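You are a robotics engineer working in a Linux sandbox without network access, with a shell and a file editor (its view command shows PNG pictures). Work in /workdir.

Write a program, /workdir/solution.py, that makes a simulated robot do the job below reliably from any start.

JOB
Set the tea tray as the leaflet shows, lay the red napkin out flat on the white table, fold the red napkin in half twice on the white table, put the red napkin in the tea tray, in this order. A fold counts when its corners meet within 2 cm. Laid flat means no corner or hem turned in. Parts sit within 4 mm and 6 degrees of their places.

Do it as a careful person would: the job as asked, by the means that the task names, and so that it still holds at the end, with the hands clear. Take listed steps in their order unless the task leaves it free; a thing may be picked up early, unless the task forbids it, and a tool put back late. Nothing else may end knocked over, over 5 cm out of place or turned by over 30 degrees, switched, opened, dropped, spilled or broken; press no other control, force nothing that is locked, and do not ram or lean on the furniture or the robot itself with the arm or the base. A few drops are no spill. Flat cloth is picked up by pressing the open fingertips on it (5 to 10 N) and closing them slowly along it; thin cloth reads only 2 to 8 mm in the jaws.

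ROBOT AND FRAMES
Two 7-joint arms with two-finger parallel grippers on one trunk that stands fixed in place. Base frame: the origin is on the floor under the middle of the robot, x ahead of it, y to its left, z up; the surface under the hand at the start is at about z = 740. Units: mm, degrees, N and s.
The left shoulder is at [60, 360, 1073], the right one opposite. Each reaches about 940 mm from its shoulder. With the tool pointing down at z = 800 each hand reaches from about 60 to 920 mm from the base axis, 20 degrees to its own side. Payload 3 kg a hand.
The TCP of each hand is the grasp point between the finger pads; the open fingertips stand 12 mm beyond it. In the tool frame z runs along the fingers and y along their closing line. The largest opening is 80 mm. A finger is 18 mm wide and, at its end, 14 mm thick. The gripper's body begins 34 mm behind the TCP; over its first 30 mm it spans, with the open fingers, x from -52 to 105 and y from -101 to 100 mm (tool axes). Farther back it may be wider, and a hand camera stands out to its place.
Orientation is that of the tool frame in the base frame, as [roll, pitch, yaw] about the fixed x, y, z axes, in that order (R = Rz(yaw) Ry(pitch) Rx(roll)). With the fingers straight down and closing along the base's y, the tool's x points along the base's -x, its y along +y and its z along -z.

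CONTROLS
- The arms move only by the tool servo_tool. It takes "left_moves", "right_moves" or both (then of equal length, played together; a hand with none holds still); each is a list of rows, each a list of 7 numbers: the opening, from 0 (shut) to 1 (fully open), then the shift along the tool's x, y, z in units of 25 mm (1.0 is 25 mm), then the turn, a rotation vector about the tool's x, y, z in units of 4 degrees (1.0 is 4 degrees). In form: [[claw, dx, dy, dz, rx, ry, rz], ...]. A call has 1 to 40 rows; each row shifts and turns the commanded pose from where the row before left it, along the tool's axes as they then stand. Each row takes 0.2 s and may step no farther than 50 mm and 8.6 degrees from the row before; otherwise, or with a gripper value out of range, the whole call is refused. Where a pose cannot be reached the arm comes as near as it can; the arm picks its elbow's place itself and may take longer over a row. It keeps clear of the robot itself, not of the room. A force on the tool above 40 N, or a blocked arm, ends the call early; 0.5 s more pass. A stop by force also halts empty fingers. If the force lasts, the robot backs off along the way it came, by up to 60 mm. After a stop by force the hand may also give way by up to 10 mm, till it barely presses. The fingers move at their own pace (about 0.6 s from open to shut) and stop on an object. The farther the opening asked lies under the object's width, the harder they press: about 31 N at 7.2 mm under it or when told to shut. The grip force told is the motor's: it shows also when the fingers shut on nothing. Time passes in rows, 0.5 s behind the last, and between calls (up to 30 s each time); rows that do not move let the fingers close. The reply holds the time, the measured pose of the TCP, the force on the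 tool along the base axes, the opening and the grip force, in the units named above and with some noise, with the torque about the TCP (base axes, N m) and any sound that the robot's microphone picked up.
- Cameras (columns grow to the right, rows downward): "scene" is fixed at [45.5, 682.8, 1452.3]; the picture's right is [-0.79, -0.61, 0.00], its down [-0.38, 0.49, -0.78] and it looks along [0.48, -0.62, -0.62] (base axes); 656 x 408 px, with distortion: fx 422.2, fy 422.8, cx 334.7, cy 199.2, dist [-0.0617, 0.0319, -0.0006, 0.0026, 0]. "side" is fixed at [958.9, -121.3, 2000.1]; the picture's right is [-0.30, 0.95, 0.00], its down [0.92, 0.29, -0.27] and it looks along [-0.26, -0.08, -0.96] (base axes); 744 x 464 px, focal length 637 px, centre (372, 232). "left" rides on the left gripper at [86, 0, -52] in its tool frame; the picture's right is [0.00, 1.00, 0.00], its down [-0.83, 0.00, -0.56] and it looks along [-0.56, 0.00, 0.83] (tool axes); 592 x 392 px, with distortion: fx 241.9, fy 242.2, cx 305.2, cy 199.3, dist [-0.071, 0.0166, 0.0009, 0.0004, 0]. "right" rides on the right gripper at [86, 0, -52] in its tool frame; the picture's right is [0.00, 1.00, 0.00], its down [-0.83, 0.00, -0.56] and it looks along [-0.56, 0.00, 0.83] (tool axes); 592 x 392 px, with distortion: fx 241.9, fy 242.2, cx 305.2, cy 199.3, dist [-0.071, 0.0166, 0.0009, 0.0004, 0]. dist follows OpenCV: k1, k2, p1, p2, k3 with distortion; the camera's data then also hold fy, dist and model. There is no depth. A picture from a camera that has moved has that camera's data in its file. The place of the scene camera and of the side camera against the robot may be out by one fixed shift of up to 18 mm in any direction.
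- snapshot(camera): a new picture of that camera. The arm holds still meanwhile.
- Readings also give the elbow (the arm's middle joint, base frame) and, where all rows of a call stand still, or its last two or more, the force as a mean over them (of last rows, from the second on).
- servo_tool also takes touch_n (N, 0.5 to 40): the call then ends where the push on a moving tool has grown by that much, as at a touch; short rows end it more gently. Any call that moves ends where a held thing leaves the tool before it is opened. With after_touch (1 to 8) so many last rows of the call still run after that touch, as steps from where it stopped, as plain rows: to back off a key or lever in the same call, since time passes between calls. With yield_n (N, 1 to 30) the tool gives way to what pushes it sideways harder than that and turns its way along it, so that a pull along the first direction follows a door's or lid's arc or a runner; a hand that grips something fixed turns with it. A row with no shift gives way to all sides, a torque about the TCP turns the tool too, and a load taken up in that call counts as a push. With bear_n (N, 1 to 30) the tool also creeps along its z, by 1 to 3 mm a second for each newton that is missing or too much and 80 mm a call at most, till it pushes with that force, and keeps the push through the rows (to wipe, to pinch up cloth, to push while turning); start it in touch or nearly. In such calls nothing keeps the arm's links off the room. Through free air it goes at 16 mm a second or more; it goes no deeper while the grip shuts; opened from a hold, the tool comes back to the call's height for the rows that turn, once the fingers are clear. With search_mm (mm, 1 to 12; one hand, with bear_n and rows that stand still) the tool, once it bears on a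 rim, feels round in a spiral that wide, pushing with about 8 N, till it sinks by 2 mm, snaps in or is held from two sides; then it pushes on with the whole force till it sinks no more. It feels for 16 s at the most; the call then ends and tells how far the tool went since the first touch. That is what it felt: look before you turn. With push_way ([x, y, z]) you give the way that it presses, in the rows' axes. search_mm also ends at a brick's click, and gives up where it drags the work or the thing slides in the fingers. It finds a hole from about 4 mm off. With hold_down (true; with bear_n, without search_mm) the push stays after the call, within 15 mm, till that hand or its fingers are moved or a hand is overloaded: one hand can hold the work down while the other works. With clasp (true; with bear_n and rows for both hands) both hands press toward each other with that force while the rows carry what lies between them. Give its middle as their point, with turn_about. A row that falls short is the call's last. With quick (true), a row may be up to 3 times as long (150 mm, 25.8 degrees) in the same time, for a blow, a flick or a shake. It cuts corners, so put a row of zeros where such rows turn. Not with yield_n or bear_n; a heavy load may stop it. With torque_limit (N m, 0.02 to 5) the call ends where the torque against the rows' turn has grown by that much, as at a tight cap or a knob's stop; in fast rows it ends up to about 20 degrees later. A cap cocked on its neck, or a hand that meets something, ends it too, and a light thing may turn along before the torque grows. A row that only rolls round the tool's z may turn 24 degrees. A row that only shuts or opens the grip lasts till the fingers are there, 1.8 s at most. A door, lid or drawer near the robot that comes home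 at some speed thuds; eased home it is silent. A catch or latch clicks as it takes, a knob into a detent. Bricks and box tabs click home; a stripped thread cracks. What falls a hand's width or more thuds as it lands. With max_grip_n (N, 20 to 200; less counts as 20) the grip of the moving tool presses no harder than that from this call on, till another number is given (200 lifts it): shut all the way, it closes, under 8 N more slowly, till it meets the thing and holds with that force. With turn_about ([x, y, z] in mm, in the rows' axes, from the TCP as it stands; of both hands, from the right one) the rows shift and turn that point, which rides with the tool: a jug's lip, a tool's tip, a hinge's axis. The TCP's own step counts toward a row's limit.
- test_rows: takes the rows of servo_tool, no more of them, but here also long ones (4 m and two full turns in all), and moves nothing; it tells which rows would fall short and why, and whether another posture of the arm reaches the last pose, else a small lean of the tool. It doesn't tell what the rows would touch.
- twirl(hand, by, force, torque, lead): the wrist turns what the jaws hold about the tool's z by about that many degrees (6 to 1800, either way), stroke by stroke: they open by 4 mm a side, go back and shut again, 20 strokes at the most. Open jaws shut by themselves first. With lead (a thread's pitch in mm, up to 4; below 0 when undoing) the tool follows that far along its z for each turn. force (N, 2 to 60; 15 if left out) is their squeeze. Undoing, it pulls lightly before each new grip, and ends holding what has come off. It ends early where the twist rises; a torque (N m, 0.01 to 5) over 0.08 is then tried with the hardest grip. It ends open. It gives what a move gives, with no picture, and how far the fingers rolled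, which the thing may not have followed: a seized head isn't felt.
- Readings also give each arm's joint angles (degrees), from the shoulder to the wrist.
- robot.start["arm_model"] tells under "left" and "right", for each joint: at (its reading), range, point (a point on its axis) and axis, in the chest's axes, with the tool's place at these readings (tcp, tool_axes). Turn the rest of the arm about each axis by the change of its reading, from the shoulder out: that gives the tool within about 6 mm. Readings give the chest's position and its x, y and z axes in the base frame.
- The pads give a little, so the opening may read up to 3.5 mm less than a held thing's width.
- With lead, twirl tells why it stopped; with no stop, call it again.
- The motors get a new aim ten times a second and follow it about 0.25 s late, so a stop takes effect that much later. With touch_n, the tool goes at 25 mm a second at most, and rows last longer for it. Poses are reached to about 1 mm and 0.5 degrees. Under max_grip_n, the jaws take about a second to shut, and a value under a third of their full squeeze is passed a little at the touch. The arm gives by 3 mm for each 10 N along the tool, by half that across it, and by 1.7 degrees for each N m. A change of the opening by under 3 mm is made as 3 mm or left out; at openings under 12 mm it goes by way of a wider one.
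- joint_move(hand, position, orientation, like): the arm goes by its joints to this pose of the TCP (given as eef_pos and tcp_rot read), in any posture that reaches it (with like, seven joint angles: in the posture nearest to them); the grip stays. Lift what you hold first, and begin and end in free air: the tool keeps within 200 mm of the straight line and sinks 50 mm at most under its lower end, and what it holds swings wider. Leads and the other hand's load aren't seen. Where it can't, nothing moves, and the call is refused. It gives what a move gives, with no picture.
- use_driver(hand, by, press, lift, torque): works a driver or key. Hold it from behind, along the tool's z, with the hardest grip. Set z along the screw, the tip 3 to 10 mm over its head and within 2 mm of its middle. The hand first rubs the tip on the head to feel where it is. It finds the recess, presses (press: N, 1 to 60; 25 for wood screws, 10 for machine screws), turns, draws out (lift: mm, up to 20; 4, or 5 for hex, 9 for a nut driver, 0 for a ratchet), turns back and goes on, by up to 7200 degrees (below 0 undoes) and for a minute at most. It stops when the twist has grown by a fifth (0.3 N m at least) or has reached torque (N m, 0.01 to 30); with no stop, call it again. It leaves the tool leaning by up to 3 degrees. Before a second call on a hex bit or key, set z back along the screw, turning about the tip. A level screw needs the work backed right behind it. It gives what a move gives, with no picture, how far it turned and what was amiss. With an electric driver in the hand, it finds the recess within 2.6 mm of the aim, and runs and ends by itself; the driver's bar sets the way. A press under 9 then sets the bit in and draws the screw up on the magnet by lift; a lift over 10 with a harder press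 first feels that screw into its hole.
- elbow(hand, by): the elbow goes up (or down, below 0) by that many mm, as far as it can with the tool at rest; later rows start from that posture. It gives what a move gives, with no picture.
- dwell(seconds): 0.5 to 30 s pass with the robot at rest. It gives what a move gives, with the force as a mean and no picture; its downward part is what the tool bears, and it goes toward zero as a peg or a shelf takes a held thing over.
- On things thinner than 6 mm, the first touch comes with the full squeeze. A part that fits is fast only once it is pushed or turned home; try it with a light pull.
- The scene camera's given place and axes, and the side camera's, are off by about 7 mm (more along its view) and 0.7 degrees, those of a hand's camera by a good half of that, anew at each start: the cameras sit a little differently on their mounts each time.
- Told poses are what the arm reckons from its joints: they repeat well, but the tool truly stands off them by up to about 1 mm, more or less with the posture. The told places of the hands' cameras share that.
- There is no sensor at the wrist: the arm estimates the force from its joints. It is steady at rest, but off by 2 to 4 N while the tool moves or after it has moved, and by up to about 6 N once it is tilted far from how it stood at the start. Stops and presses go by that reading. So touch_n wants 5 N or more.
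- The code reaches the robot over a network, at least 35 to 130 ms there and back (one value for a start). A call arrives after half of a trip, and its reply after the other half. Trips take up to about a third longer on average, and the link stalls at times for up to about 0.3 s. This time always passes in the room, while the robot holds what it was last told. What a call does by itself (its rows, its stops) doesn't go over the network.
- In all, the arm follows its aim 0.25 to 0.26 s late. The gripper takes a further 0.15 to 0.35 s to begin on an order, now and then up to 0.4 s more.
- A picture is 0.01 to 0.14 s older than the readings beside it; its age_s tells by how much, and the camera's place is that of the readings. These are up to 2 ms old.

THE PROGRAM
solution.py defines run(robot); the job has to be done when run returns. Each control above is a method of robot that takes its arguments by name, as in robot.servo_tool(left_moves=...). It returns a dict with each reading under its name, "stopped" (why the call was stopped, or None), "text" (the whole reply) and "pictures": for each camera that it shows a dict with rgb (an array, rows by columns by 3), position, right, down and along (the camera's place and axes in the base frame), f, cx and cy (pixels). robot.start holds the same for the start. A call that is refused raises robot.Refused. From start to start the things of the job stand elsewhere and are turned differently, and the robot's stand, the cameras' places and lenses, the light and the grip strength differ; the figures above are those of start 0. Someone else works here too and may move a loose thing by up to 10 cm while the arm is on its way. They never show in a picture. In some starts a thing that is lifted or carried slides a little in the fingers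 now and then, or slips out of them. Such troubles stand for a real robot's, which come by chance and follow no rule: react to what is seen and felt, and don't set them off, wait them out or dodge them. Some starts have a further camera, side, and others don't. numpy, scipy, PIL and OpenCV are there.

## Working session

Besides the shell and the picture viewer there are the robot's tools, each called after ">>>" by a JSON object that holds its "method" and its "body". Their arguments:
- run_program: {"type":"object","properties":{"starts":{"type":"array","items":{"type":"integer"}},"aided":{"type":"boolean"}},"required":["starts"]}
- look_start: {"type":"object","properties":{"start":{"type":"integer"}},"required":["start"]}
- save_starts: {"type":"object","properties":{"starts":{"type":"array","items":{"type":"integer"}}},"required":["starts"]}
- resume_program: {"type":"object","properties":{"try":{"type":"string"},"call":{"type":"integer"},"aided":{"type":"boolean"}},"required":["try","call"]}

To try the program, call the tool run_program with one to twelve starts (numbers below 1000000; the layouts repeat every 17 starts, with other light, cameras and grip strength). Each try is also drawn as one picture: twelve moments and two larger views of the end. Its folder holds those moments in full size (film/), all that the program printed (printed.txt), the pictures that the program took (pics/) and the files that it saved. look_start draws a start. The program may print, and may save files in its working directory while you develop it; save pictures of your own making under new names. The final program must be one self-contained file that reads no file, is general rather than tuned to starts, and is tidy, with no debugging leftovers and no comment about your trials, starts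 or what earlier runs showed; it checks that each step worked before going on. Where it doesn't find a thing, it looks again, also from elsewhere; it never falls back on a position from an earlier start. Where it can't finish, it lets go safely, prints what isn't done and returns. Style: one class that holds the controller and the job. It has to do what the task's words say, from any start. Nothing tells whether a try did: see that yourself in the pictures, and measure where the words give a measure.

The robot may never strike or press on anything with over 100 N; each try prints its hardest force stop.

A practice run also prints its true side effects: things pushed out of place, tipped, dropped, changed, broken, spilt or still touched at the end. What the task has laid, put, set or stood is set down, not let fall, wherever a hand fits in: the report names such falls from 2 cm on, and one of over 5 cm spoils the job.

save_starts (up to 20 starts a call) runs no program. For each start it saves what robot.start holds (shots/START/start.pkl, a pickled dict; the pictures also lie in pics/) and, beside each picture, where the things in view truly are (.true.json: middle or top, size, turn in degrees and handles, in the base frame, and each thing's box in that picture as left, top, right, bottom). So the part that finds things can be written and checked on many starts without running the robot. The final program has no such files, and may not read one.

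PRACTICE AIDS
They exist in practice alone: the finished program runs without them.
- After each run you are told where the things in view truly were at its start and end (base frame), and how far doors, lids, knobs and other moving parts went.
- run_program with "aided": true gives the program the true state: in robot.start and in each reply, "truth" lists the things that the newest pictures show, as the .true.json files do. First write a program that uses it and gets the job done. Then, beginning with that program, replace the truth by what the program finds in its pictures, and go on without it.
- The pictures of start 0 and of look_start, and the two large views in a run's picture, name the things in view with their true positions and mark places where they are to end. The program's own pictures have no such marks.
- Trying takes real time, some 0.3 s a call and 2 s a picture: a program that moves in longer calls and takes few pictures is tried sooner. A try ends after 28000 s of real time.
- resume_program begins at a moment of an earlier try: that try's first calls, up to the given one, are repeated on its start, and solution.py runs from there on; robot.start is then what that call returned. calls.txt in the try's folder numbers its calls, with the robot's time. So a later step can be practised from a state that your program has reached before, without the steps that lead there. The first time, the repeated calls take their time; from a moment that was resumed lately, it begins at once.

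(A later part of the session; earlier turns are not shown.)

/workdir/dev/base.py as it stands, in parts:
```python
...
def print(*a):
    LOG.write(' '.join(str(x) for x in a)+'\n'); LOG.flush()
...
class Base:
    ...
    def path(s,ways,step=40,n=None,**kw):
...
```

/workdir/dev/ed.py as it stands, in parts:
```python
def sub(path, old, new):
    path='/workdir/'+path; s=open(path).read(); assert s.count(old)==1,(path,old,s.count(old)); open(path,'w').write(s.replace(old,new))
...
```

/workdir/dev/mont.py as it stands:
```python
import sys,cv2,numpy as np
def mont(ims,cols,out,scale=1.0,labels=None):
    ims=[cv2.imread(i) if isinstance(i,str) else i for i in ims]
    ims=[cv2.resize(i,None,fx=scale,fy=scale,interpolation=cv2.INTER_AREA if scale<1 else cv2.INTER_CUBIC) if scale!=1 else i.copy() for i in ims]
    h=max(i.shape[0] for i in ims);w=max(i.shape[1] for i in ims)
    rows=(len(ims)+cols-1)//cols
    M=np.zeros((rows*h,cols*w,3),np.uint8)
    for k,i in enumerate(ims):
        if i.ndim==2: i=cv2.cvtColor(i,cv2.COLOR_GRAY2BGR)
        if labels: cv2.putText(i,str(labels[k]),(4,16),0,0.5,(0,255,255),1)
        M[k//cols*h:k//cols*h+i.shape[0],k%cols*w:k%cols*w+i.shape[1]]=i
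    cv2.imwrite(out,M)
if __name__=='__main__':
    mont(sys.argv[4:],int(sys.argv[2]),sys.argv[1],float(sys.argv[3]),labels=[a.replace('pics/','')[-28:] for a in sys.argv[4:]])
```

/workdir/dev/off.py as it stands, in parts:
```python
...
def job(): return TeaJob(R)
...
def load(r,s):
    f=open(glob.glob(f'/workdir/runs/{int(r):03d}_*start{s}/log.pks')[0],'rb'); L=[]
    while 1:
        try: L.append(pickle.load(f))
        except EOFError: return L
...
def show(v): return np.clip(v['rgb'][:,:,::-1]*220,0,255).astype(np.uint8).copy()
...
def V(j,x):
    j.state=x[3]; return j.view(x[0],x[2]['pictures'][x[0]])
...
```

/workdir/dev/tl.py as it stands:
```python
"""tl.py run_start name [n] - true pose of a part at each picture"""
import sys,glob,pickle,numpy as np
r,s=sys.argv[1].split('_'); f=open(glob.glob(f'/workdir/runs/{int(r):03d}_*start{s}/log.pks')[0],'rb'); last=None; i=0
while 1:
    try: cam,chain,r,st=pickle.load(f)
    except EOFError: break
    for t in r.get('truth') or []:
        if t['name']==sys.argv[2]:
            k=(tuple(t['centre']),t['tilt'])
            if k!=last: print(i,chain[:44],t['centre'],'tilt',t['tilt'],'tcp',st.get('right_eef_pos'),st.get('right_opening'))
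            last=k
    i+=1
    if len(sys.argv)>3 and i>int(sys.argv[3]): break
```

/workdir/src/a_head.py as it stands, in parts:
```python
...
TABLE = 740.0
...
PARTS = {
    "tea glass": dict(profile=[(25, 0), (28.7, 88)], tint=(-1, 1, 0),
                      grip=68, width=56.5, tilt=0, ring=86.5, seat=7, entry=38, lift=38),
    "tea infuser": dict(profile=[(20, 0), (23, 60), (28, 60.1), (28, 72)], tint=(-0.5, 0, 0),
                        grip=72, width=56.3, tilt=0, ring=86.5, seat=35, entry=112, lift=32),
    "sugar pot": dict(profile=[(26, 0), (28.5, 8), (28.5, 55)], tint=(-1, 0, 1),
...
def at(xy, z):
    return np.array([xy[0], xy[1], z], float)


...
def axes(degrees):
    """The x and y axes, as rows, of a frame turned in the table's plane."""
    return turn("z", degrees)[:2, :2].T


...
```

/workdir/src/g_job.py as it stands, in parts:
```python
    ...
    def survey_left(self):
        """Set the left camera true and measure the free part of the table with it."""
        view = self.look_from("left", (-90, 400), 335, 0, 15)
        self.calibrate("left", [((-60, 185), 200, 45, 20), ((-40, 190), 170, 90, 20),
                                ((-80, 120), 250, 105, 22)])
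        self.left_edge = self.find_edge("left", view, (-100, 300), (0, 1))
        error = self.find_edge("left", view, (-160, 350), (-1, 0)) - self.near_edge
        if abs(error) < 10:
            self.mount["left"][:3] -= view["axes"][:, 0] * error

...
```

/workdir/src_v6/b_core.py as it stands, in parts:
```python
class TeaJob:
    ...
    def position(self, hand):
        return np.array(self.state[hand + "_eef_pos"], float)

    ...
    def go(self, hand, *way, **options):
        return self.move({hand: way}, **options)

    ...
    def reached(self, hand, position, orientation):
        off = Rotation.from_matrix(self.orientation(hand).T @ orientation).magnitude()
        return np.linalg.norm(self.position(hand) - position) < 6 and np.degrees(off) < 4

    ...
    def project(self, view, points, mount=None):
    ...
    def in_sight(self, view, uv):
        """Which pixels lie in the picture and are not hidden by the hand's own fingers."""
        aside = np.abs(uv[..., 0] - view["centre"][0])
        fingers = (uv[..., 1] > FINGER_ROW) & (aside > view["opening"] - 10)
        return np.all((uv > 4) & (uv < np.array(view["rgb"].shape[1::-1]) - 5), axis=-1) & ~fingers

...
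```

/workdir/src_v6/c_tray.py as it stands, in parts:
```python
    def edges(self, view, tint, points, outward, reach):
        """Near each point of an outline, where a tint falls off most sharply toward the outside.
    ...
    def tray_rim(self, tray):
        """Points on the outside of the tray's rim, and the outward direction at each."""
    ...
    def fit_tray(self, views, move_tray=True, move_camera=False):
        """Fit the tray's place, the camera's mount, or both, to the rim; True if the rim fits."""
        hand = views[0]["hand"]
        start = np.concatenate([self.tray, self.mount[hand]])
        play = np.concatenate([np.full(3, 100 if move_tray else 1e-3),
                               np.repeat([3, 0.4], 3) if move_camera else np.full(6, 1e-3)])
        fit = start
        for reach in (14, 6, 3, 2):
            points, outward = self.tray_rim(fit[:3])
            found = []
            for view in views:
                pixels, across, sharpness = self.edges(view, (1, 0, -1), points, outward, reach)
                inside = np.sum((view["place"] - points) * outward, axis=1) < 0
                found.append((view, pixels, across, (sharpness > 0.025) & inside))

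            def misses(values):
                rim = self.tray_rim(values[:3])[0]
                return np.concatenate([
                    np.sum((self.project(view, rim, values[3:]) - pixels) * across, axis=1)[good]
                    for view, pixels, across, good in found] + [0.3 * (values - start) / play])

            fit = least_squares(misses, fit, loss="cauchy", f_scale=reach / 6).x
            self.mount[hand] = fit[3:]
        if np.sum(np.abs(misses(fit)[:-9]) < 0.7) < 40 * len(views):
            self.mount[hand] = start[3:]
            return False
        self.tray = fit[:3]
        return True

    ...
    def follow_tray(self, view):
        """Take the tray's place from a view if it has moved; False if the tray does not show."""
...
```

```bash
cd /workdir && cat src/d_set.py; sed -n '/def fit_part/,$p' src/d_parts.py
```

```text
    def note_parts(self, views, near_only=False):
        """Note where the loose parts stand in these views; gives the names of those that show."""
        shown = []
        for name in ("milk jug", "sugar pot", "sugar pot lid", "tea glass", "tea infuser"):
            if name not in self.done and (name in self.feet or not near_only):
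                around, reach = (self.feet[name], 160) if near_only else (self.tray, 520)
                foot = self.find_part(views, name, around, reach)
                if foot is not None:
                    self.feet[name] = foot
                    shown.append(name)
        return shown

    def search_part(self, name):
        """Look over the table, first where the hand is, until a part shows; one that lies is stood up."""
        self.feet.pop(name, None)
        here = axes(self.tray[2]) @ (self.off_wall(self.position("right")) - self.tray[:2])
        for offset in (here, (-130, -140), (-130, 120), (-190, -260), (-190, 0), (-130, 260), (0, -280),
                       (0, -130), (0, 100)):
            view = self.look_from("right", offset, 240, 0, 20)
            self.follow_tray(view)
            patch = self.spot_patch(view, name) if name in LYING else None
            if (patch is not None and self.stand_up(name, patch)) or name in self.note_parts([view]):
                return
        raise RuntimeError(f"the {name} cannot be found")

    def off_wall(self, place):
        """The nearest place over which the hand can turn without meeting the wall."""
        return np.array([place[0], max(place[1], self.wall + 130)])

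    def see_lying(self, name, around):
        """Look from three sides; gives the middle and yaw of the part if it lies there, else None."""
        views = []
        for yaw in (-85, 85, 0):
            self.fly("right", at(self.off_wall(around), TABLE + 150), tool(yaw), 1.0, clear=TABLE + 150)
            views.append(self.look("right"))
        return self.fit_lying(views, name, around)

    # ------------------------------------------------------ setting the tray

    def seat(self, name):
        """Where a part's foot belongs: in its ring, or on the part that already stands there."""
        ring = PARTS[name]["ring"]
        return at(self.on_tray([ring, RING_ROW]) + self.off_ring.get(ring, 0.0), TABLE + PARTS[name]["seat"])

    def clearance(self, name, position, orientation):
        """Least distance from the open right hand to the wall, the tray's rim and the other parts."""
        angles = np.radians(np.arange(0, 360, 20))
        circle = np.stack([np.cos(angles), np.sin(angles), 0 * angles], axis=1)
        points = [[position[0] + x, self.wall, position[2] + 60] for x in range(-150, 151, 15)]
        points += list(self.tray_rim(self.tray)[0] - [0, 0, 3])
        for other, foot in self.feet.items():
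            if other != name:
                for radius, height in PARTS[other]["profile"]:
                    points += list(foot + circle * radius + [0, 0, height])
        local = ((np.array(points) - position) @ orientation)[:, None]
        half = min(PARTS[name]["width"] + 30, 80) / 2 + 20
        boxes = np.array([BODY_BOX, [(-11, -half, -34), (11, half, 12)]], float)
        outside = np.maximum(boxes[:, 0] - local, local - boxes[:, 1])
        return (np.linalg.norm(outside.clip(0), axis=2) + outside.max(axis=2).clip(max=0)).min()

    def room(self, name, position, yaw, tilt):
        """How well a pose suits the right hand: its clearance, less any strain on the arm."""
        pose = tool(yaw, tilt)
        strain = max(self.strain("right", position + [0, 0, up], pose) for up in (0, 60))
        twist = max(0, abs(wrap(yaw, 360)) - 120)
        return min(self.clearance(name, position, pose), 14) - strain / 2 - 3 * twist

    def grip_angles(self, name, failed):
        """The yaw and tilt at which the hand reaches a part and has room, away from yaws that failed."""
        usual, position = PARTS[name]["tilt"], self.feet[name] + [0, 0, PARTS[name]["grip"]]

        def worth(angles):
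            return (self.room(name, position, *angles)
                    - 12 * sum(abs(wrap(angles[0] - yaw, 180)) < 25 for yaw in failed)
                    - abs(angles[0]) / 20 - (angles[1] != usual) * (6 + angles[1] / 5))

        return max(((yaw, tilt) for yaw in range(-120, 121, 15) for tilt in (usual, 14, 25)), key=worth)

    def hover(self, name, failed):
        """Bring the open hand over a part, looking and following until it stands right below."""
        part = PARTS[name]
        for attempt in range(7):
            if name not in self.feet:
                self.search_part(name)
            foot, angles = self.feet[name], self.grip_angles(name, failed)
            self.fly("right", foot + [0, 0, max(part["profile"][-1][1] + 45, 105)], tool(*angles),
                     min(1.0, (part["width"] + 30) / 80), clear=TABLE + 150)
            if name not in self.note_parts([self.look("right")], near_only=True):
                del self.feet[name]
                failed = failed + [angles[0]]
            elif np.linalg.norm(self.feet[name] - foot) < 12:
                return angles
        raise RuntimeError(f"the {name} does not show clearly")

    def holds(self, name):
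        return abs(self.opening("right") - PARTS[name]["width"] + 1) < 6

    def release(self, name):
        """Open the right hand and lift it clear of the parts."""
        self.held = None
        self.go("right", (None, None, min(1.0, (PARTS[name]["width"] + 24) / 80)), (None, None, None),
                (at(self.position("right"), TABLE + 160), None, None), least=[2, 2, 4], step=30)

    def take(self, name, pose):
        """Grip the part that stands below the hand; True if the jaws hold it."""
        grip = self.feet[name] + [0, 0, PARTS[name]["grip"] + 9 * max(pose[2, 0], 0)]
        above = self.feet[name] + [0, 0, PARTS[name]["profile"][-1][1] + 20]
        if (self.go("right", (at(grip, self.position("right")[2]), None, None), (above, pose, None), rest=0)
                and self.go("right", (grip, pose, None), step=5, touch_n=8)
                and self.reached("right", grip, pose)):
            self.go("right", (None, None, 0.0), rest=1)
            self.held = name
        return self.held is not None and self.holds(name)

    def between_fingers(self):
        """The fine detail of the right camera's picture where a held part shows."""
        view = self.look("right")
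        light, column = view["rgb"].mean(axis=2), int(view["centre"][0])
        detail = cv2.GaussianBlur(light, (0, 0), 1) - cv2.GaussianBlur(light, (0, 0), 3)
        return detail[FINGER_ROW - 85:FINGER_ROW - 20, column - 70:column + 70].ravel()

    def lift(self, name):
        """Lift the held part; True if it still hangs well in the jaws.

        The tall glass can slide till it would catch the tray's rim; if it looks changed, it is felt down.
        """
        before = self.between_fingers() if name == "tea glass" else None
        height = TABLE + PARTS[name]["lift"] + PARTS[name]["grip"]
        self.go("right", (at(self.position("right"), height), None, None), step=12)
        if self.holds(name) and (before is None or np.corrcoef(before, self.between_fingers())[0, 1] > 0.3
                                 or self.lower(name, self.feet[name]) < 7):
            return True
        self.held = None
        return False

    def way_round(self, name, start, goal):
        """A place to pass on the way so that a part carried low keeps off the others, or None."""
        others = np.array([foot[:2] for other, foot in self.feet.items() if other != name]).reshape(-1, 2)
        at_ends = np.linalg.norm(others - np.array([start, goal])[:, None], axis=2).min(axis=0)
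        room = np.minimum(80, at_ends - 1)
        share = np.linspace(0, 1, 40)[:, None]
        places = [(start + goal) / 2] + [self.on_tray((x, y)) for x in range(-200, 61, 20)
                                         for y in range(-320, 301, 20)]
        for via in sorted(places, key=lambda p: np.linalg.norm(p - start) + np.linalg.norm(p - goal)):
            path = np.concatenate([start + share * (via - start), via + share * (goal - via)])
            if np.all(np.linalg.norm(path[:, None] - others, axis=2) > room):
                return via
        return None

    def carry(self, name, goal, pose):
        """Carry the held part low over the table to a place; True if it is still in the hand."""
        start, height = self.position("right")[:2], TABLE + PARTS[name]["lift"] + PARTS[name]["grip"]
        via = self.way_round(name, start, goal)
        if via is None:
            via, height = (start + goal) / 2, height + 80
        self.go("right", (at(start, height), None, None), step=12, rest=0)
        if self.holds(name):
            self.go("right", (at(via, height), pose, None), (at(goal, height), None, None), step=18)
        return self.holds(name)

    def lower(self, name, foot):
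        """Lower the held part until it rests; gives how far it stays above the foot's height."""
        rest = foot + [0, 0, PARTS[name]["grip"]]
        self.go("right", (rest - [0, 0, 4], None, None), step=4, touch_n=6)
        self.feet[name] = foot
        return self.position("right")[2] - rest[2]

    def ease_in(self, name):
        """Lower the held part at its place, feeling round if it stops high; gives how high it stays."""
        for shift in ((0, 0), (2.5, 0), (-2.5, 0), (0, 2.5), (0, -2.5), (0, 0)):
            foot, here = self.seat(name) + at(shift, 0), self.position("right")
            level = foot[2] + PARTS[name]["grip"] + 11
            if here[2] < level:
                self.go("right", (at(here, level), None, None), (at(foot, level), None, None), step=5)
            high = self.lower(name, foot)
            if not 4.5 < high < 12:
                break
        return high

    def put_in(self, name):
        """Bring the held part in from the side and lower it; gives how high it stays, or None."""
        part = PARTS[name]
        pose, entry = tool(self.tray[2], part["tilt"]), TABLE + part["entry"] + part["grip"]
        beside = self.on_tray([part["ring"] - 20, RING_ROW + 95])
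        if not self.carry(name, beside, pose):
            return None
        self.follow_tray(self.look("right"))
        way = [(at(beside, entry), None, None), (at(self.seat(name), entry), pose, None)]
        if self.go("right", *way, step=15) and self.holds(name):
            high = self.ease_in(name)
            if -3 < high < 12:
                return high
        self.go("right", (at(self.position("right"), entry), None, None), way[0], step=15)
        return None

    def free_place(self, name):
        """A place on the tray's floor that is well away from the other parts."""
        others = [foot for other, foot in self.feet.items() if other != name]
        places = [at(self.on_tray((x, y)), TRAY_FLOOR) for y in (90, 50, 10) for x in (-30, 30, -70)]
        return max(places, key=lambda p: min([150] + [np.linalg.norm(foot - p) for foot in others]))

    def set_aside(self, name, tilt):
        """Stand the held part on the tray, where it can be gripped anew."""
        place = self.free_place(name)
        if self.carry(name, place[:2], tool(0, tilt)):
            self.lower(name, place)

    def bring_down(self, place, pose):
        """Take the held part over the others to a place and lower it there until it rests."""
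        self.fly("right", at(place, TABLE + 135), tool(), clear=TABLE + 135, step=25)
        if self.fly("right", place + [0, 0, 20], pose, clear=TABLE + 135, step=15):
            self.go("right", (place - [0, 0, 10], None, None), step=4, touch_n=6)

    def stand_up(self, name, around):
        """If a part lies on its side near a place, stand it up on the tray; True if it was stood up.

        The hand takes it leaning toward its mouth; where it cannot, it first lays it on the tray.
        """
        top, place = PARTS[name]["profile"][-1][1], self.free_place(name)
        for attempt in range(5):
            lying = self.see_lying(name, around)
            if lying is None:
                break
            around, yaw = lying[0], lying[1] + 180
            grip = around + at(axes(yaw)[0] * (8 - top / 2), 6)
            flip, tilt = max(((0, -20), (0, 0), (180, 0), (0, 20), (180, 20)),
                             key=lambda way: self.room(name, grip, yaw + way[0], way[1]) - way[1] / 5)
            if (self.fly("right", grip + [0, 0, 45], tool(yaw + flip, tilt), clear=TABLE + 150)
                    and self.go("right", (grip, None, None), step=5, touch_n=8)):
                self.go("right", (None, None, 0.0), rest=1)
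            if self.holds(name) and tilt < 0:
                goal = place + [0, 0, top - 7]
                yaw = max((-90, -120, 120, 90), key=lambda angle: self.room(name, goal, angle, 65))
                self.bring_down(goal, tool(yaw, 65))
                self.release(name)
                self.feet[name] = place
                return True
            if self.holds(name):
                around = place + [0, 0, LYING[name]]
                self.bring_down(around + [0, 0, 6], tool(flip / 2, tilt))
            self.release(name)
        return False

    def settle(self, name, high):
        """Whether a part that was put in is seen to sit; one that is askew is set down anew."""
        for attempt in range(4):
            view = self.look("right")
            self.follow_tray(view)
            foot, share = self.fit_part(view, name, self.seat(name))
            if share < 0.3:
                break
            if high <= 4.5 and np.linalg.norm(foot - self.seat(name)) < 3.5:
                self.off_ring.setdefault(PARTS[name]["ring"], (foot - self.seat(name))[:2])
                return True
            if attempt < 3:
                self.feet[name] = foot
                if self.take(name, tool(self.tray[2], PARTS[name]["tilt"])):
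                    high = self.ease_in(name)
                self.release(name)
        return False

    def set_part(self, name):
        """Take a part to its place, again and again until it is seen to sit there."""
        failed = []
        for attempt in range(7):
            yaw, tilt = self.hover(name, failed)
            taken = self.take(name, tool(yaw, tilt)) and self.lift(name)
            failed = [] if taken else failed + [yaw]
            high = self.put_in(name) if taken and tilt == PARTS[name]["tilt"] else None
            if high is None and self.held and self.holds(name):
                self.set_aside(name, tilt)
            elif high is None:
                del self.feet[name]
            self.release(name)
            if high is not None and self.settle(name, high):
                self.done.append(name)
                return
        raise RuntimeError(f"the {name} does not sit in its place")

    def fit_part(self, view, name, foot):
        """Fit an upright part's outline to the picture; gives its foot and the share that fits."""
        fit = np.append(foot[:2], 0.0)
        for reach in (6, 3, 2):
            points, outward = self.silhouette(view, name, at(fit, foot[2]))
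            pixels, across, sharpness = self.edges(
                view, PARTS[name]["tint"], at(fit, foot[2]) + points, outward, reach)
            weight = np.clip(sharpness / 0.03, 0, 1)

            def misses(values):
                uv = self.project(view, at(values, foot[2]) + points + values[2] * outward)
                return np.append(np.sum((uv - pixels) * across, axis=1) * weight, 1.5 * values[2])

            fit = least_squares(misses, fit, loss="cauchy", f_scale=reach / 4).x
        fitting = (np.abs(misses(fit)[:-1]) < weight) & (weight > 0.3)
        shown = self.in_sight(view, pixels).sum()
        return at(fit, foot[2]), fitting.sum() / max(shown, 0.7 * len(points))

    def find_part(self, views, name, around, reach):
        """The foot of a part that stands upright within reach of a place, or None."""
        best, found = 0.15, None
        last_seen = [(0.5, self.feet[name])] if name in self.feet else []
        for view in views:
            for score, foot in self.spot_part(view, name, around, reach) + last_seen:
                if score > best:
                    foot, share = self.fit_part(view, name, foot)
                    if share > 0.3 and score * share > best:
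                        best, found = score * share, foot
        return found

    def spot_patch(self, view, name):
        """Middle of the strongest patch of a part's colour and size below the camera, or None."""
        y = view["place"][1]
        box = (self.near_edge + 15, self.tray[0] + TRAY_HALF[0], max(y - 220, self.wall + 15), y + 220)
        colour = np.nan_to_num(self.plan(view, self.own_colour(view, name), box, TABLE + LYING[name], 3.0))
        patch = cv2.GaussianBlur(colour, (0, 0), 6) - cv2.GaussianBlur(colour, (0, 0), 16)
        middle = np.array(np.unravel_index(patch.argmax(), patch.shape)) * 3.0 + box[::2]
        return middle if patch.max() > 0.06 else None

    def lying_outline(self, view, name, middle, yaw):
        """Points on the outline of a part that lies with its mouth toward yaw, and the outward directions."""
        radii, heights = np.array(PARTS[name]["profile"], float).T
        half, axis = heights[-1] / 2, unit(at(axes(yaw)[0], (radii[-1] - radii[0]) / heights[-1]))
        sight = self.camera(view)[0] - middle
        aside, outline = unit(np.cross(axis, sight)), []
        for sign, radius in ((-1, radii[0]), (1, radii[-1])):
            bulge = np.cross(aside, axis) * np.sign(half - sign * axis @ sight)
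            outline += [((z - half) * axis + sign * np.interp(z, heights, radii) * aside, sign * aside)
                        for z in np.arange(2, 2 * half, 4.0)]
            outline += [(sign * half * axis + radius * (np.sin(a) * aside + np.cos(a) * bulge), sign * axis)
                        for a in np.linspace(-0.8, 0.8, 10)]
        points, outward = np.swapaxes(outline, 0, 1)
        return middle + points, outward

    def fit_lying(self, views, name, around):
        """Middle and yaw of a lying outline near a place that has sharp edges in all views, or None."""
        best = (-1.0, around, 0.0)
        images = [np.log(cv2.GaussianBlur(view["rgb"], (0, 0), 0.7) + 0.1) for view in views]
        for step, spins in ((2.5, range(0, 360, 10)), (0.7, range(-8, 9, 2))):
            shifts = np.stack(np.meshgrid(*[np.arange(-18, 19) * step] * 2, [0.0]), axis=-1).reshape(-1, 1, 3)
            middle = at(best[1], (self.ground(best[1]) or TABLE) + LYING[name])
            for yaw in best[2] + np.array(spins):
                score = 0
                for view, image in zip(views, images):
                    points, outward = self.lying_outline(view, name, middle, yaw)
                    inside, outside, near, far = (self.sample(view, image, points + shifts + k * outward)
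                                                  for k in (-1.5, 1.5, 3, 6))
                    sharp = np.abs(inside - outside).max(axis=2) - 1.5 * np.abs(near - far).max(axis=2)
                    score = score + np.nan_to_num(sharp / 0.08).clip(-1, 1).mean(axis=1) / len(views)
                if score.max() > best[0]:
                    best = (score.max(), middle + shifts[score.argmax(), 0], yaw)
        score, middle, yaw = best
        if name == "tea glass":
            yaw = min((yaw, yaw + 180), key=lambda way: self.mouth_band(views, middle, way))
        return (middle, yaw) if score > 0.38 else None

    def mouth_band(self, views, middle, yaw):
        """How light the lying glass is where the dark band at its mouth would be."""
        spots = np.stack(np.meshgrid([32, 35, 38], [-14, -7, 0, 7, 14]), axis=-1) @ axes(yaw)
        points = middle + np.insert(spots, 2, 27, axis=2)
        return np.median(np.nan_to_num([self.sample(view, view["rgb"][..., 0], points) for view in views]))
```

View /workdir/runs/128_start703/film.png

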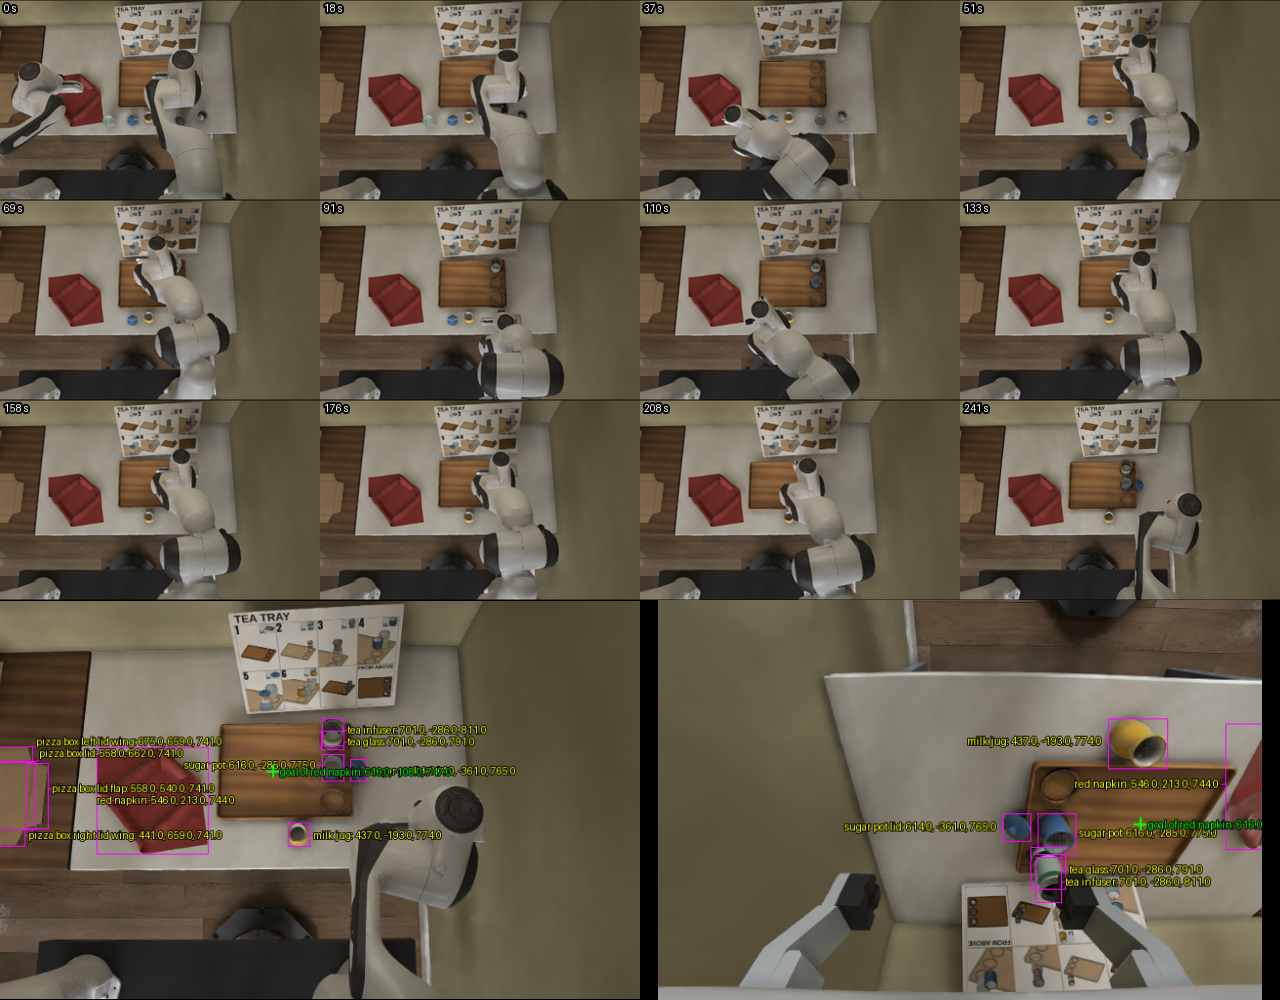

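```bash
cd /workdir && python3 dev/tl.py 128_703 "sugar pot lid" | cut -c1-200; sed -n 64,82p runs/128_start703/log.txt | cut -c1-170; cat dev/pk.py | head -20; python3 dev/pk.py 128_703 3 1.5 15:21 160,450,130,330
```

```text
0 find_tray/survey/set_tray [424.0, -104.0, 756.0] tilt 0 tcp [559.6, -200.5, 1100.0] 79.9
19 put_in/set_part/set_tray [603.0, -244.0, 792.0] tilt 0 tcp [604.5, -243.1, 804.2] 16.3
20 settle/settle/set_part/set_tray [623.0, -339.0, 811.0] tilt 0 tcp [623.8, -338.9, 899.9] 40.1
21 settle/settle/set_part/set_tray [626.0, -339.0, 815.0] tilt 11 tcp [629.2, -340.0, 899.6] 40.1
22 settle/settle/set_part/set_tray [626.0, -339.0, 815.0] tilt 10 tcp [631.2, -339.4, 900.1] 40.1
25 put_in/set_part/set_tray [620.0, -294.0, 811.0] tilt 0 tcp [629.2, -294.0, 822.6] 15.6
26 settle/settle/set_part/set_tray [614.0, -361.0, 765.0] tilt 36 tcp [630.8, -339.4, 900.1] 39.8
  #58 [110] hover/hover right n=13 [424.6, -104.0, 845.5] [-179.7, 0.1, 105.0] F [-0.3, -0.4, 0.1] open 45.9 
  #59 snap right 18 hover/hover/set_part/set_tray
P hover sugar pot lid [423.7, -104.8, 740.0] err [-0.3, -0.8, 0.0] (-75, 0) clear 11
  #60 [112] take/take right n=3 [423.5, -105.0, 791.0] [179.8, -0.3, 104.9] F [0.3, -2.6, 0.8] open 45.9 
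  #61 [114] take/take right n=8 [424.1, -104.7, 766.6] [179.9, 0.1, 104.9] F [0.5, -0.8, 0.5] open 45.9 
  #62 [115] take/take right n=2 [424.1, -104.7, 767.1] [179.9, 0.1, 104.9] F [-0.3, 0.1, 0.5] open 16.3 
  #63 [117] lift/set_part right n=6 [423.8, -104.9, 803.3] [-180.0, 0.2, 104.9] F [0.7, -2.3, -1.4] open 16.3 
  #64 [118] carry/carry right n=1 [423.8, -105.1, 804.0] [179.9, 0.1, 104.9] F [0.2, -2.7, -1.1] open 16.3 
  #65 [123] carry/carry right n=21 [604.5, -243.1, 804.2] [-180.0, -0.1, -179.5] F [1.4, 0.7, -0.4] open 16.3 
  #66 snap right 19 put_in/set_part/set_tray
  #67 [126] put_in/set_part right n=12 [624.2, -339.4, 843.6] [179.9, -0.1, -179.9] F [-0.5, -0.8, -2.3] open 16.3 
  #68 [128] lower/lower right n=9 [624.0, -338.8, 822.1] [179.9, -0.1, -179.9] F [-0.1, 0.2, 0.5] open 16.3 STOP stopped in row 8 (right hand): the force on the tool chan
  #69 [131] release/set_part right n=10 [623.8, -338.9, 899.9] [179.9, -0.1, -179.9] F [0.7, -0.8, -0.3] open 40.1 
  #70 snap right 20 settle/settle/set_part/set_tray
  #71 [133] take/take right n=3 [623.0, -338.9, 847.6] [179.9, -0.1, -179.9] F [1.4, -1.3, 0.3] open 40.1 
  #72 [135] take/take right n=8 [623.1, -338.8, 822.0] [179.9, -0.1, -179.9] F [-0.2, -0.6, 0.2] open 40.1 
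  #73 [137] take/take right n=2 [623.1, -338.7, 822.3] [-179.6, -0.1, -179.9] F [-0.1, -0.6, 0.1] open 16.3 
  #74 [139] ease_in/settle right n=7 [630.4, -339.7, 832.7] [-179.6, -0.1, -179.9] F [-0.5, 0.0, 0.4] open 16.3 
  #75 [140] lower/lower right n=6 [630.8, -340.0, 829.3] [-179.7, 0.1, -179.9] F [-0.3, -0.4, 0.7] open 16.3 STOP stopped in row 3 (right hand): the force on the tool cha
import sys,pickle,glob,cv2,numpy as np
sys.path.insert(0,'/workdir/dev')
from mont import mont
def load(a):
    r,s=a.split('_'); f=open(glob.glob(f'/workdir/runs/{int(r):03d}_*start{s}/log.pks')[0],'rb'); L=[]
    while 1:
        try: L.append(pickle.load(f))
        except EOFError: return L
if __name__=='__main__':
    # pk.py run_start[,..] cols scale  sel(cam or tag substring or index list) [crop x0,x1,y0,y1]
    ims=[];lab=[]
    for a in sys.argv[1].split(','):
        L=load(a); sel=sys.argv[4]
        if sel[0].isdigit() or sel[0]=='-': ids=[i%len(L) for p in sel.split(',') for i in (range(*map(int,p.split(':'))) if ':' in p else [int(p)])]
        else: ids=[i for i,x in enumerate(L) if sel in x[0]+' '+x[1]]
        for i in ids:
            c,t,r,l=L[i]; im=r['pictures'][c]['rgb'][:,:,::-1].copy()
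            if len(sys.argv)>5: x0,x1,y0,y1=map(int,sys.argv[5].split(',')); im=im[y0:y1,x0:x1].copy()
            im=np.clip(im*(220/np.percentile(im,99)),0,255).astype(np.uint8)
            ims.append(im); lab.append(f'{a.split("_")[1]}:{i} {t[-22:]}')
6
```

View /workdir/v/a.png

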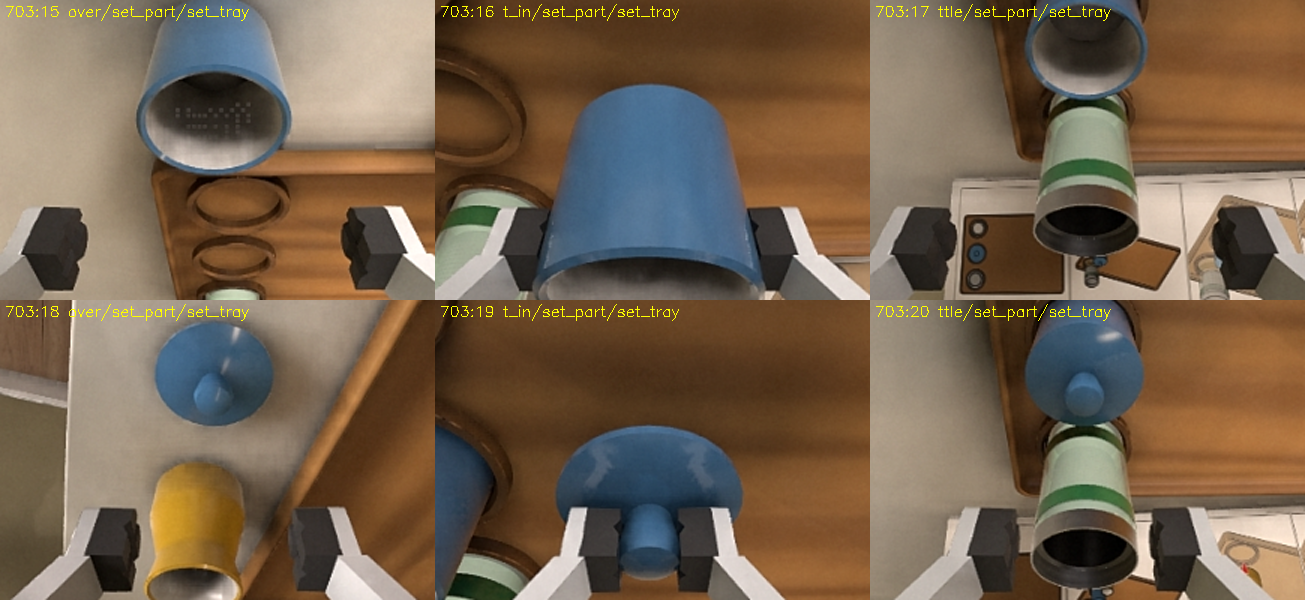

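```bash
cd /workdir && cat > dev/tj.py <<'E'
import sys
sys.path.insert(0,'/workdir/dev')
from off import *
def setup(r,s):
    L=load(r,s); j=job(); vs=[(i,x) for i,x in enumerate(L) if x[0]=='right']
    k=[n for n,(i,x) in enumerate(vs) if 'calibrate' in x[1]]
    for i,x in vs[:k[0]]: j.follow_tray(V(j,x))
    assert j.fit_tray([V(j,vs[n][1]) for n in k[:5]],True,True)
    return j,L,vs[k[4]+1:]
def inl(j,v,tray):
    p,o=j.tray_rim(tray); px,ac,sh=j.edges(v,(1,0,-1),p,o,2); ins=np.sum((v['place']-p)*o,axis=1)<0
    ok=(sh>0.025)&ins&(np.abs(np.sum((j.project(v,p)-px)*ac,axis=1))<0.7); vis=j.in_sight(v,j.project(v,p))&ins
    return [f"{(ok&(o@d>0.7)).sum()}/{(vis&(o@d>0.7)).sum()}" for d in ([1,0,0],[-1,0,0],[0,1,0],[0,-1,0])]
if __name__=='__main__':
    j,L,vs=setup(128,703); T=j.tray.copy(); print(T)
    for i,x in vs:
        if 'settle' in x[1] or 'put_in' in x[1]:
            v=V(j,x); j.tray=T.copy(); ok=j.fit_tray([v]); print(i,x[1][:8],ok,j.tray-T,'old',inl(j,v,T),'new',inl(j,v,j.tray))
            if i==20:
                im=cv2.resize(show(v),None,fx=2,fy=2)
                for t,c in((T,(0,255,0)),(j.tray,(0,0,255))):
                    for u in j.project(v,j.tray_rim(t)[0]): cv2.circle(im,tuple(np.int32(np.clip(u*2,-1e4,1e4))),1,c,-1)
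                cv2.imwrite('/workdir/v/a.png',im)
E
python3 dev/tj.py
```

```text
[ 624.2 -210.     0.1]
10 put_in/s False [0. 0. 0.] old ['11/21', '0/0', '6/6', '9/19'] new ['11/21', '0/0', '6/6', '9/19']
11 settle/s True [ 0.1 -0.2 -0. ] old ['31/42', '0/0', '0/0', '18/18'] new ['31/42', '0/0', '0/0', '18/18']
13 put_in/s False [0. 0. 0.] old ['7/16', '0/0', '0/6', '8/19'] new ['7/16', '0/0', '0/6', '8/19']
14 settle/s True [ 0.2 -0.3 -0. ] old ['31/42', '0/0', '0/0', '18/18'] new ['31/42', '0/0', '0/0', '18/18']
16 put_in/s False [0. 0. 0.] old ['0/13', '0/0', '5/5', '3/16'] new ['0/13', '0/0', '5/5', '3/16']
17 settle/s True [-1.1 -0.4 -0. ] old ['34/42', '0/0', '6/6', '27/27'] new ['34/42', '0/0', '6/6', '26/26']
19 put_in/s False [0. 0. 0.] old ['1/1', '0/0', '0/0', '0/7'] new ['1/1', '0/0', '0/0', '0/7']
20 settle/s True [ 6.6 -0.5  0. ] old ['1/9', '0/0', '8/8', '24/29'] new ['1/9', '0/0', '9/9', '30/30']
21 settle/s False [0. 0. 0.] old ['0/9', '0/0', '7/7', '27/28'] new ['0/9', '0/0', '7/7', '27/28']
22 settle/s True [-0.3 -0.3 -0. ] old ['14/23', '0/0', '7/7', '28/28'] new ['15/24', '0/0', '7/7', '28/28']
23 settle/s True [-0.7 -0.5 -0. ] old ['8/16', '0/0', '7/7', '26/28'] new ['10/19', '0/0', '7/7', '28/28']
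25 put_in/s False [0. 0. 0.] old ['0/1', '0/0', '0/0', '0/18'] new ['0/1', '0/0', '0/0', '0/18']
26 settle/s True [-9.8 52.7  0. ] old ['0/21', '0/0', '0/7', '0/28'] new ['33/42', '0/0', '0/0', '21/27']
```

View /workdir/v/a.png

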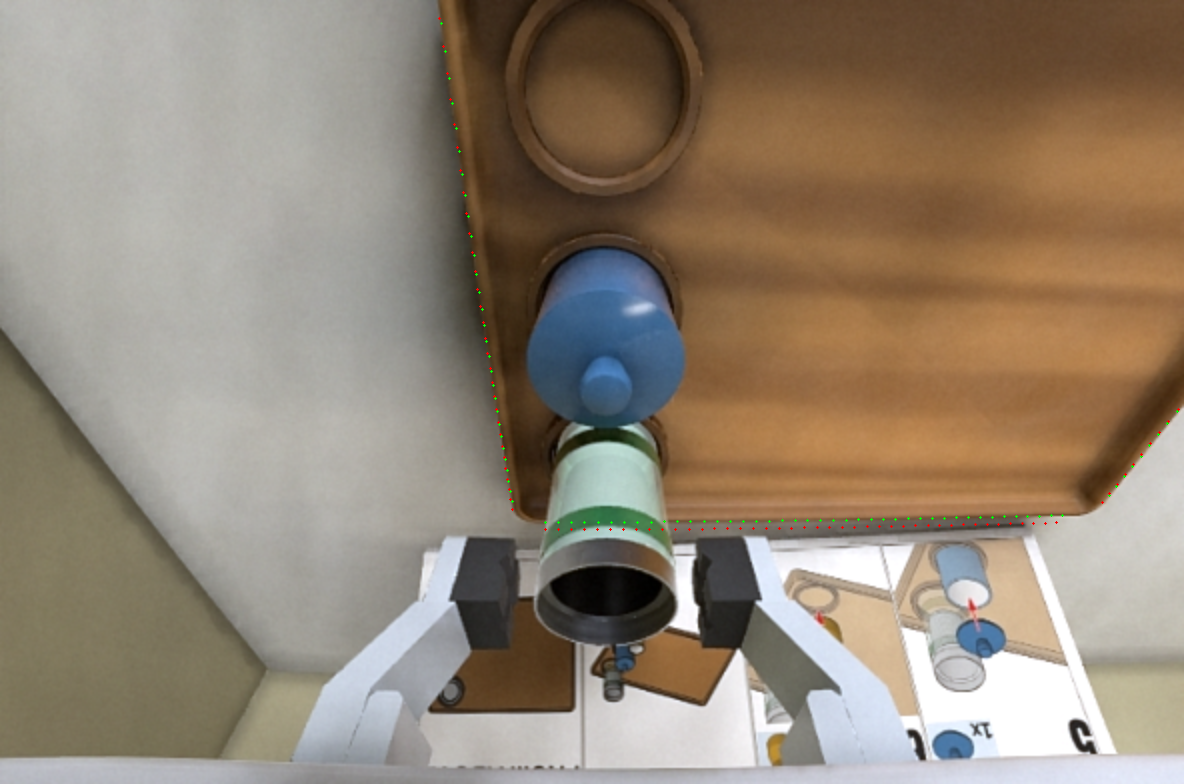

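```bash
cd /workdir && python3 - <<'E'
import sys; sys.path.insert(0,'dev')
from ed import *
sub('src/c_tray.py','''        if np.sum(np.abs(misses(fit)[:-9]) < 0.7) < 40 * len(views):
''','''        fitting = np.concatenate([outward[good] for *_, good in found])[np.abs(misses(fit)[:-9]) < 0.7]
        on_each_axis = np.sum(np.abs(fitting[:, :2] @ axes(fit[2]).T) > 0.7, axis=0)
        if len(fitting) < 40 * len(views) or on_each_axis.min() < 12:
''')
sub('src/c_tray.py','''to the rim; True if the rim fits."""''','''to the rim; True if it fits both ways."""''')
sub('src/d_set.py','''        if (self.go("right", (at(grip, self.position("right")[2]), None, None), (above, pose, None), rest=0)
                and self.go("right", (grip, pose, None), step=5, touch_n=8)
                and self.reached("right", grip, pose)):
''','''        if self.go("right", (at(grip, self.position("right")[2]), None, None), (above, pose, None), rest=0):
            self.go("right", (grip, pose, None), step=5, touch_n=8)
        if self.reached("right", grip, pose):
''')
sub('src/d_set.py','''    def lift(self, name):
''','''    def carrying_height(self, name):
        """Height of the TCP for carrying the held part: low, unless it starts out from another part."""
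        here = self.position("right")
        over = any(np.hypot(*(foot - here)[:2]) < 35 for other, foot in self.feet.items() if other != name)
        return TABLE + PARTS[name]["entry" if over else "lift"] + PARTS[name]["grip"]

    def lift(self, name):
''')
sub('src/d_set.py','''        height = TABLE + PARTS[name]["lift"] + PARTS[name]["grip"]
        self.go("right", (at(self.position("right"), height), None, None), step=12)
''','''        self.go("right", (at(self.position("right"), self.carrying_height(name)), None, None), step=12)
''')
sub('src/d_set.py','''self.position("right")[:2], TABLE + PARTS[name]["lift"] + PARTS[name]["grip"]
''','''self.position("right")[:2], self.carrying_height(name)
''')
E
cat src/[a-g]_*.py | awk 'length>110'; python3 dev/tj.py
cat > dev/tj2.py <<'E'
from tj import *
from multiprocessing import Pool
def one(s):
    j,L,vs=setup(128,s); T=j.tray.copy(); out=f'{s} '
    for i,x in vs:
        if any(k in x[1] for k in('settle','put_in','check_tray','search_part')):
            v=V(j,x); j.tray=T.copy(); ok=j.follow_tray(v); d=j.tray-T
            out+=x[1][:2]+('+' if ok else '-')+(str(d) if np.any(d) else '')+' '
    return out
with Pool(6) as p: print('\n'.join(p.map(one,range(700,712))))
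E
cd dev; python3 tj2.py; sed -n '/def ground/,/def fit_part/p' ../src/d_parts.py
```

```text
[ 624.2 -210.     0.1]
10 put_in/s False [0. 0. 0.] old ['11/21', '0/0', '6/6', '9/19'] new ['11/21', '0/0', '6/6', '9/19']
11 settle/s True [ 0.1 -0.2 -0. ] old ['31/42', '0/0', '0/0', '18/18'] new ['31/42', '0/0', '0/0', '18/18']
13 put_in/s False [0. 0. 0.] old ['7/16', '0/0', '0/6', '8/19'] new ['7/16', '0/0', '0/6', '8/19']
14 settle/s True [ 0.2 -0.3 -0. ] old ['31/42', '0/0', '0/0', '18/18'] new ['31/42', '0/0', '0/0', '18/18']
16 put_in/s False [0. 0. 0.] old ['0/13', '0/0', '5/5', '3/16'] new ['0/13', '0/0', '5/5', '3/16']
17 settle/s True [-1.1 -0.4 -0. ] old ['34/42', '0/0', '6/6', '27/27'] new ['34/42', '0/0', '6/6', '26/26']
19 put_in/s False [0. 0. 0.] old ['1/1', '0/0', '0/0', '0/7'] new ['1/1', '0/0', '0/0', '0/7']
20 settle/s False [0. 0. 0.] old ['1/9', '0/0', '8/8', '24/29'] new ['1/9', '0/0', '8/8', '24/29']
21 settle/s False [0. 0. 0.] old ['0/9', '0/0', '7/7', '27/28'] new ['0/9', '0/0', '7/7', '27/28']
22 settle/s True [-0.3 -0.3 -0. ] old ['14/23', '0/0', '7/7', '28/28'] new ['15/24', '0/0', '7/7', '28/28']
23 settle/s False [0. 0. 0.] old ['8/16', '0/0', '7/7', '26/28'] new ['8/16', '0/0', '7/7', '26/28']
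25 put_in/s False [0. 0. 0.] old ['0/1', '0/0', '0/0', '0/18'] new ['0/1', '0/0', '0/0', '0/18']
26 settle/s False [0. 0. 0.] old ['0/21', '0/0', '0/7', '0/28'] new ['0/21', '0/0', '0/7', '0/28']
700 pu+ se+ pu+ se+ se+ pu- se+ pu- se+ pu- se- lo- lo+ lo+ 
701 pu- se+ pu- se+ pu- se+ pu- se- pu- se- lo- lo- lo+ 
702 pu- se+ pu- se+ pu- se+ pu- se- pu- se- lo- lo- lo+ 
703 pu- se+ pu- se+ pu- se+ pu- se- se- se+ se- pu- se- lo+[-9.4 53.2  0.1] lo- lo+[-9.5 53.1  0.1] lo- lo+[-9.1 52.8 -0. ] lo+[-9.3 53.1 -0. ] lo+[-9.  54.8 -0. ] lo- lo- lo- lo- lo+[-9.5 53.3 -0. ] lo+[-9.1 54.7  0.1] 
704 pu- se+ pu- se+ pu- se+ pu- se- pu- se- lo- lo- lo+ 
705 pu- se+ pu- se+ pu- se+[-1.7 -0.4  0. ] pu- se- pu- se- lo- lo- lo+ 
706 pu+ se+ pu+ se+[ 0.4 -1.5 -0. ] pu- se+ pu- se- pu- se- lo- lo- lo+[ 0.2 -1.5  0. ] 
707 pu- se+ lo- se- se+[-0.9  1.9 -0.1] se- se+ se+ se+ lo- se- se- se- lo+ se- se- se+ lo- se- se+ se- se+ se+ se+ lo+ se+ se+ se+ pu- se+ pu- se+ pu- se- pu- se- se- lo- lo- lo+ 
708 pu- se+ pu- se+ pu- se+ pu- se- pu- se- lo- lo- lo+ 
709 pu- se+ pu- se+ pu- se+ pu- se- pu- se- lo- lo- lo+ 
710 pu+ se+ pu- se+ pu- se+ pu- se- pu- se- lo- lo- lo+ 
711 pu- se+ pu- se+ pu- se+ pu- se- pu- se- lo- lo- lo+ 
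    def ground(self, point):
        """Height of the surface at a place, or None off the table's open part."""
        local = axes(self.tray[2]) @ (point[:2] - self.tray[:2])
        if point[0] < self.near_edge or local[0] > TRAY_HALF[0] + 10 or point[1] < self.wall:
            return None
        return TRAY_FLOOR if np.all(np.abs(local) < TRAY_HALF) else TABLE

    def own_colour(self, view, name):
        """The likeness to a part with the other parts blanked out."""
        colour = np.float32(self.likeness(view, name))
        for other, foot in self.feet.items():
            if other != name and (foot - view["place"]) @ view["axes"][2] > 80:
                outline = self.project(view, foot + self.silhouette(view, other, foot)[0])
                cv2.fillConvexPoly(colour, cv2.convexHull(np.int32(outline.round())), 0.0)
        return colour

    def spot_part(self, view, name, around, reach):
        """Scores and feet of the places within reach at which the part's colour fills its outline best."""
        colour, (top_radius, height) = self.own_colour(view, name), PARTS[name]["profile"][-1]
        shifts = np.stack(np.meshgrid(*[np.arange(-18, 19, 3.0)] * 2, [0.0]), axis=-1).reshape(-1, 1, 3)
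        span = np.arange(-39 * (reach // 39), reach + 1, 39.0)
        spots = []
        for place in np.stack(np.meshgrid(around[0] + span, around[1] + span), axis=-1).reshape(-1, 2):
            if self.ground(place) is None:
                continue
            cell = at(place, self.ground(place))
            if np.sum(self.sample(view, colour, cell + 2 * shifts + [0, 0, height / 2]) > 0.5) < 3:
                continue
            points, outward = self.silhouette(view, name, cell)
            wall, beside, mouth = (
                self.sample(view, colour, cell + shifts + offsets)
                for offsets in (points - 1.7 * outward, points + 3.5 * outward,
                                outward * top_radius * 0.6 + [0, 0, height]))
            wall, mouth = np.nan_to_num(wall).mean(axis=1), np.nan_to_num(mouth, nan=0.3).mean(axis=1)
            score = wall - 0.6 * mouth if name in ("sugar pot", "milk jug") else (wall + mouth) / 2
            score = score - np.nan_to_num(beside, nan=0.2).clip(0, 1).mean(axis=1)
            spots.append((score.max(), cell + shifts[score.argmax(), 0]))
        return sorted(spots, key=lambda spot: -spot[0])[:3]

    def fit_part(self, view, name, foot):
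```

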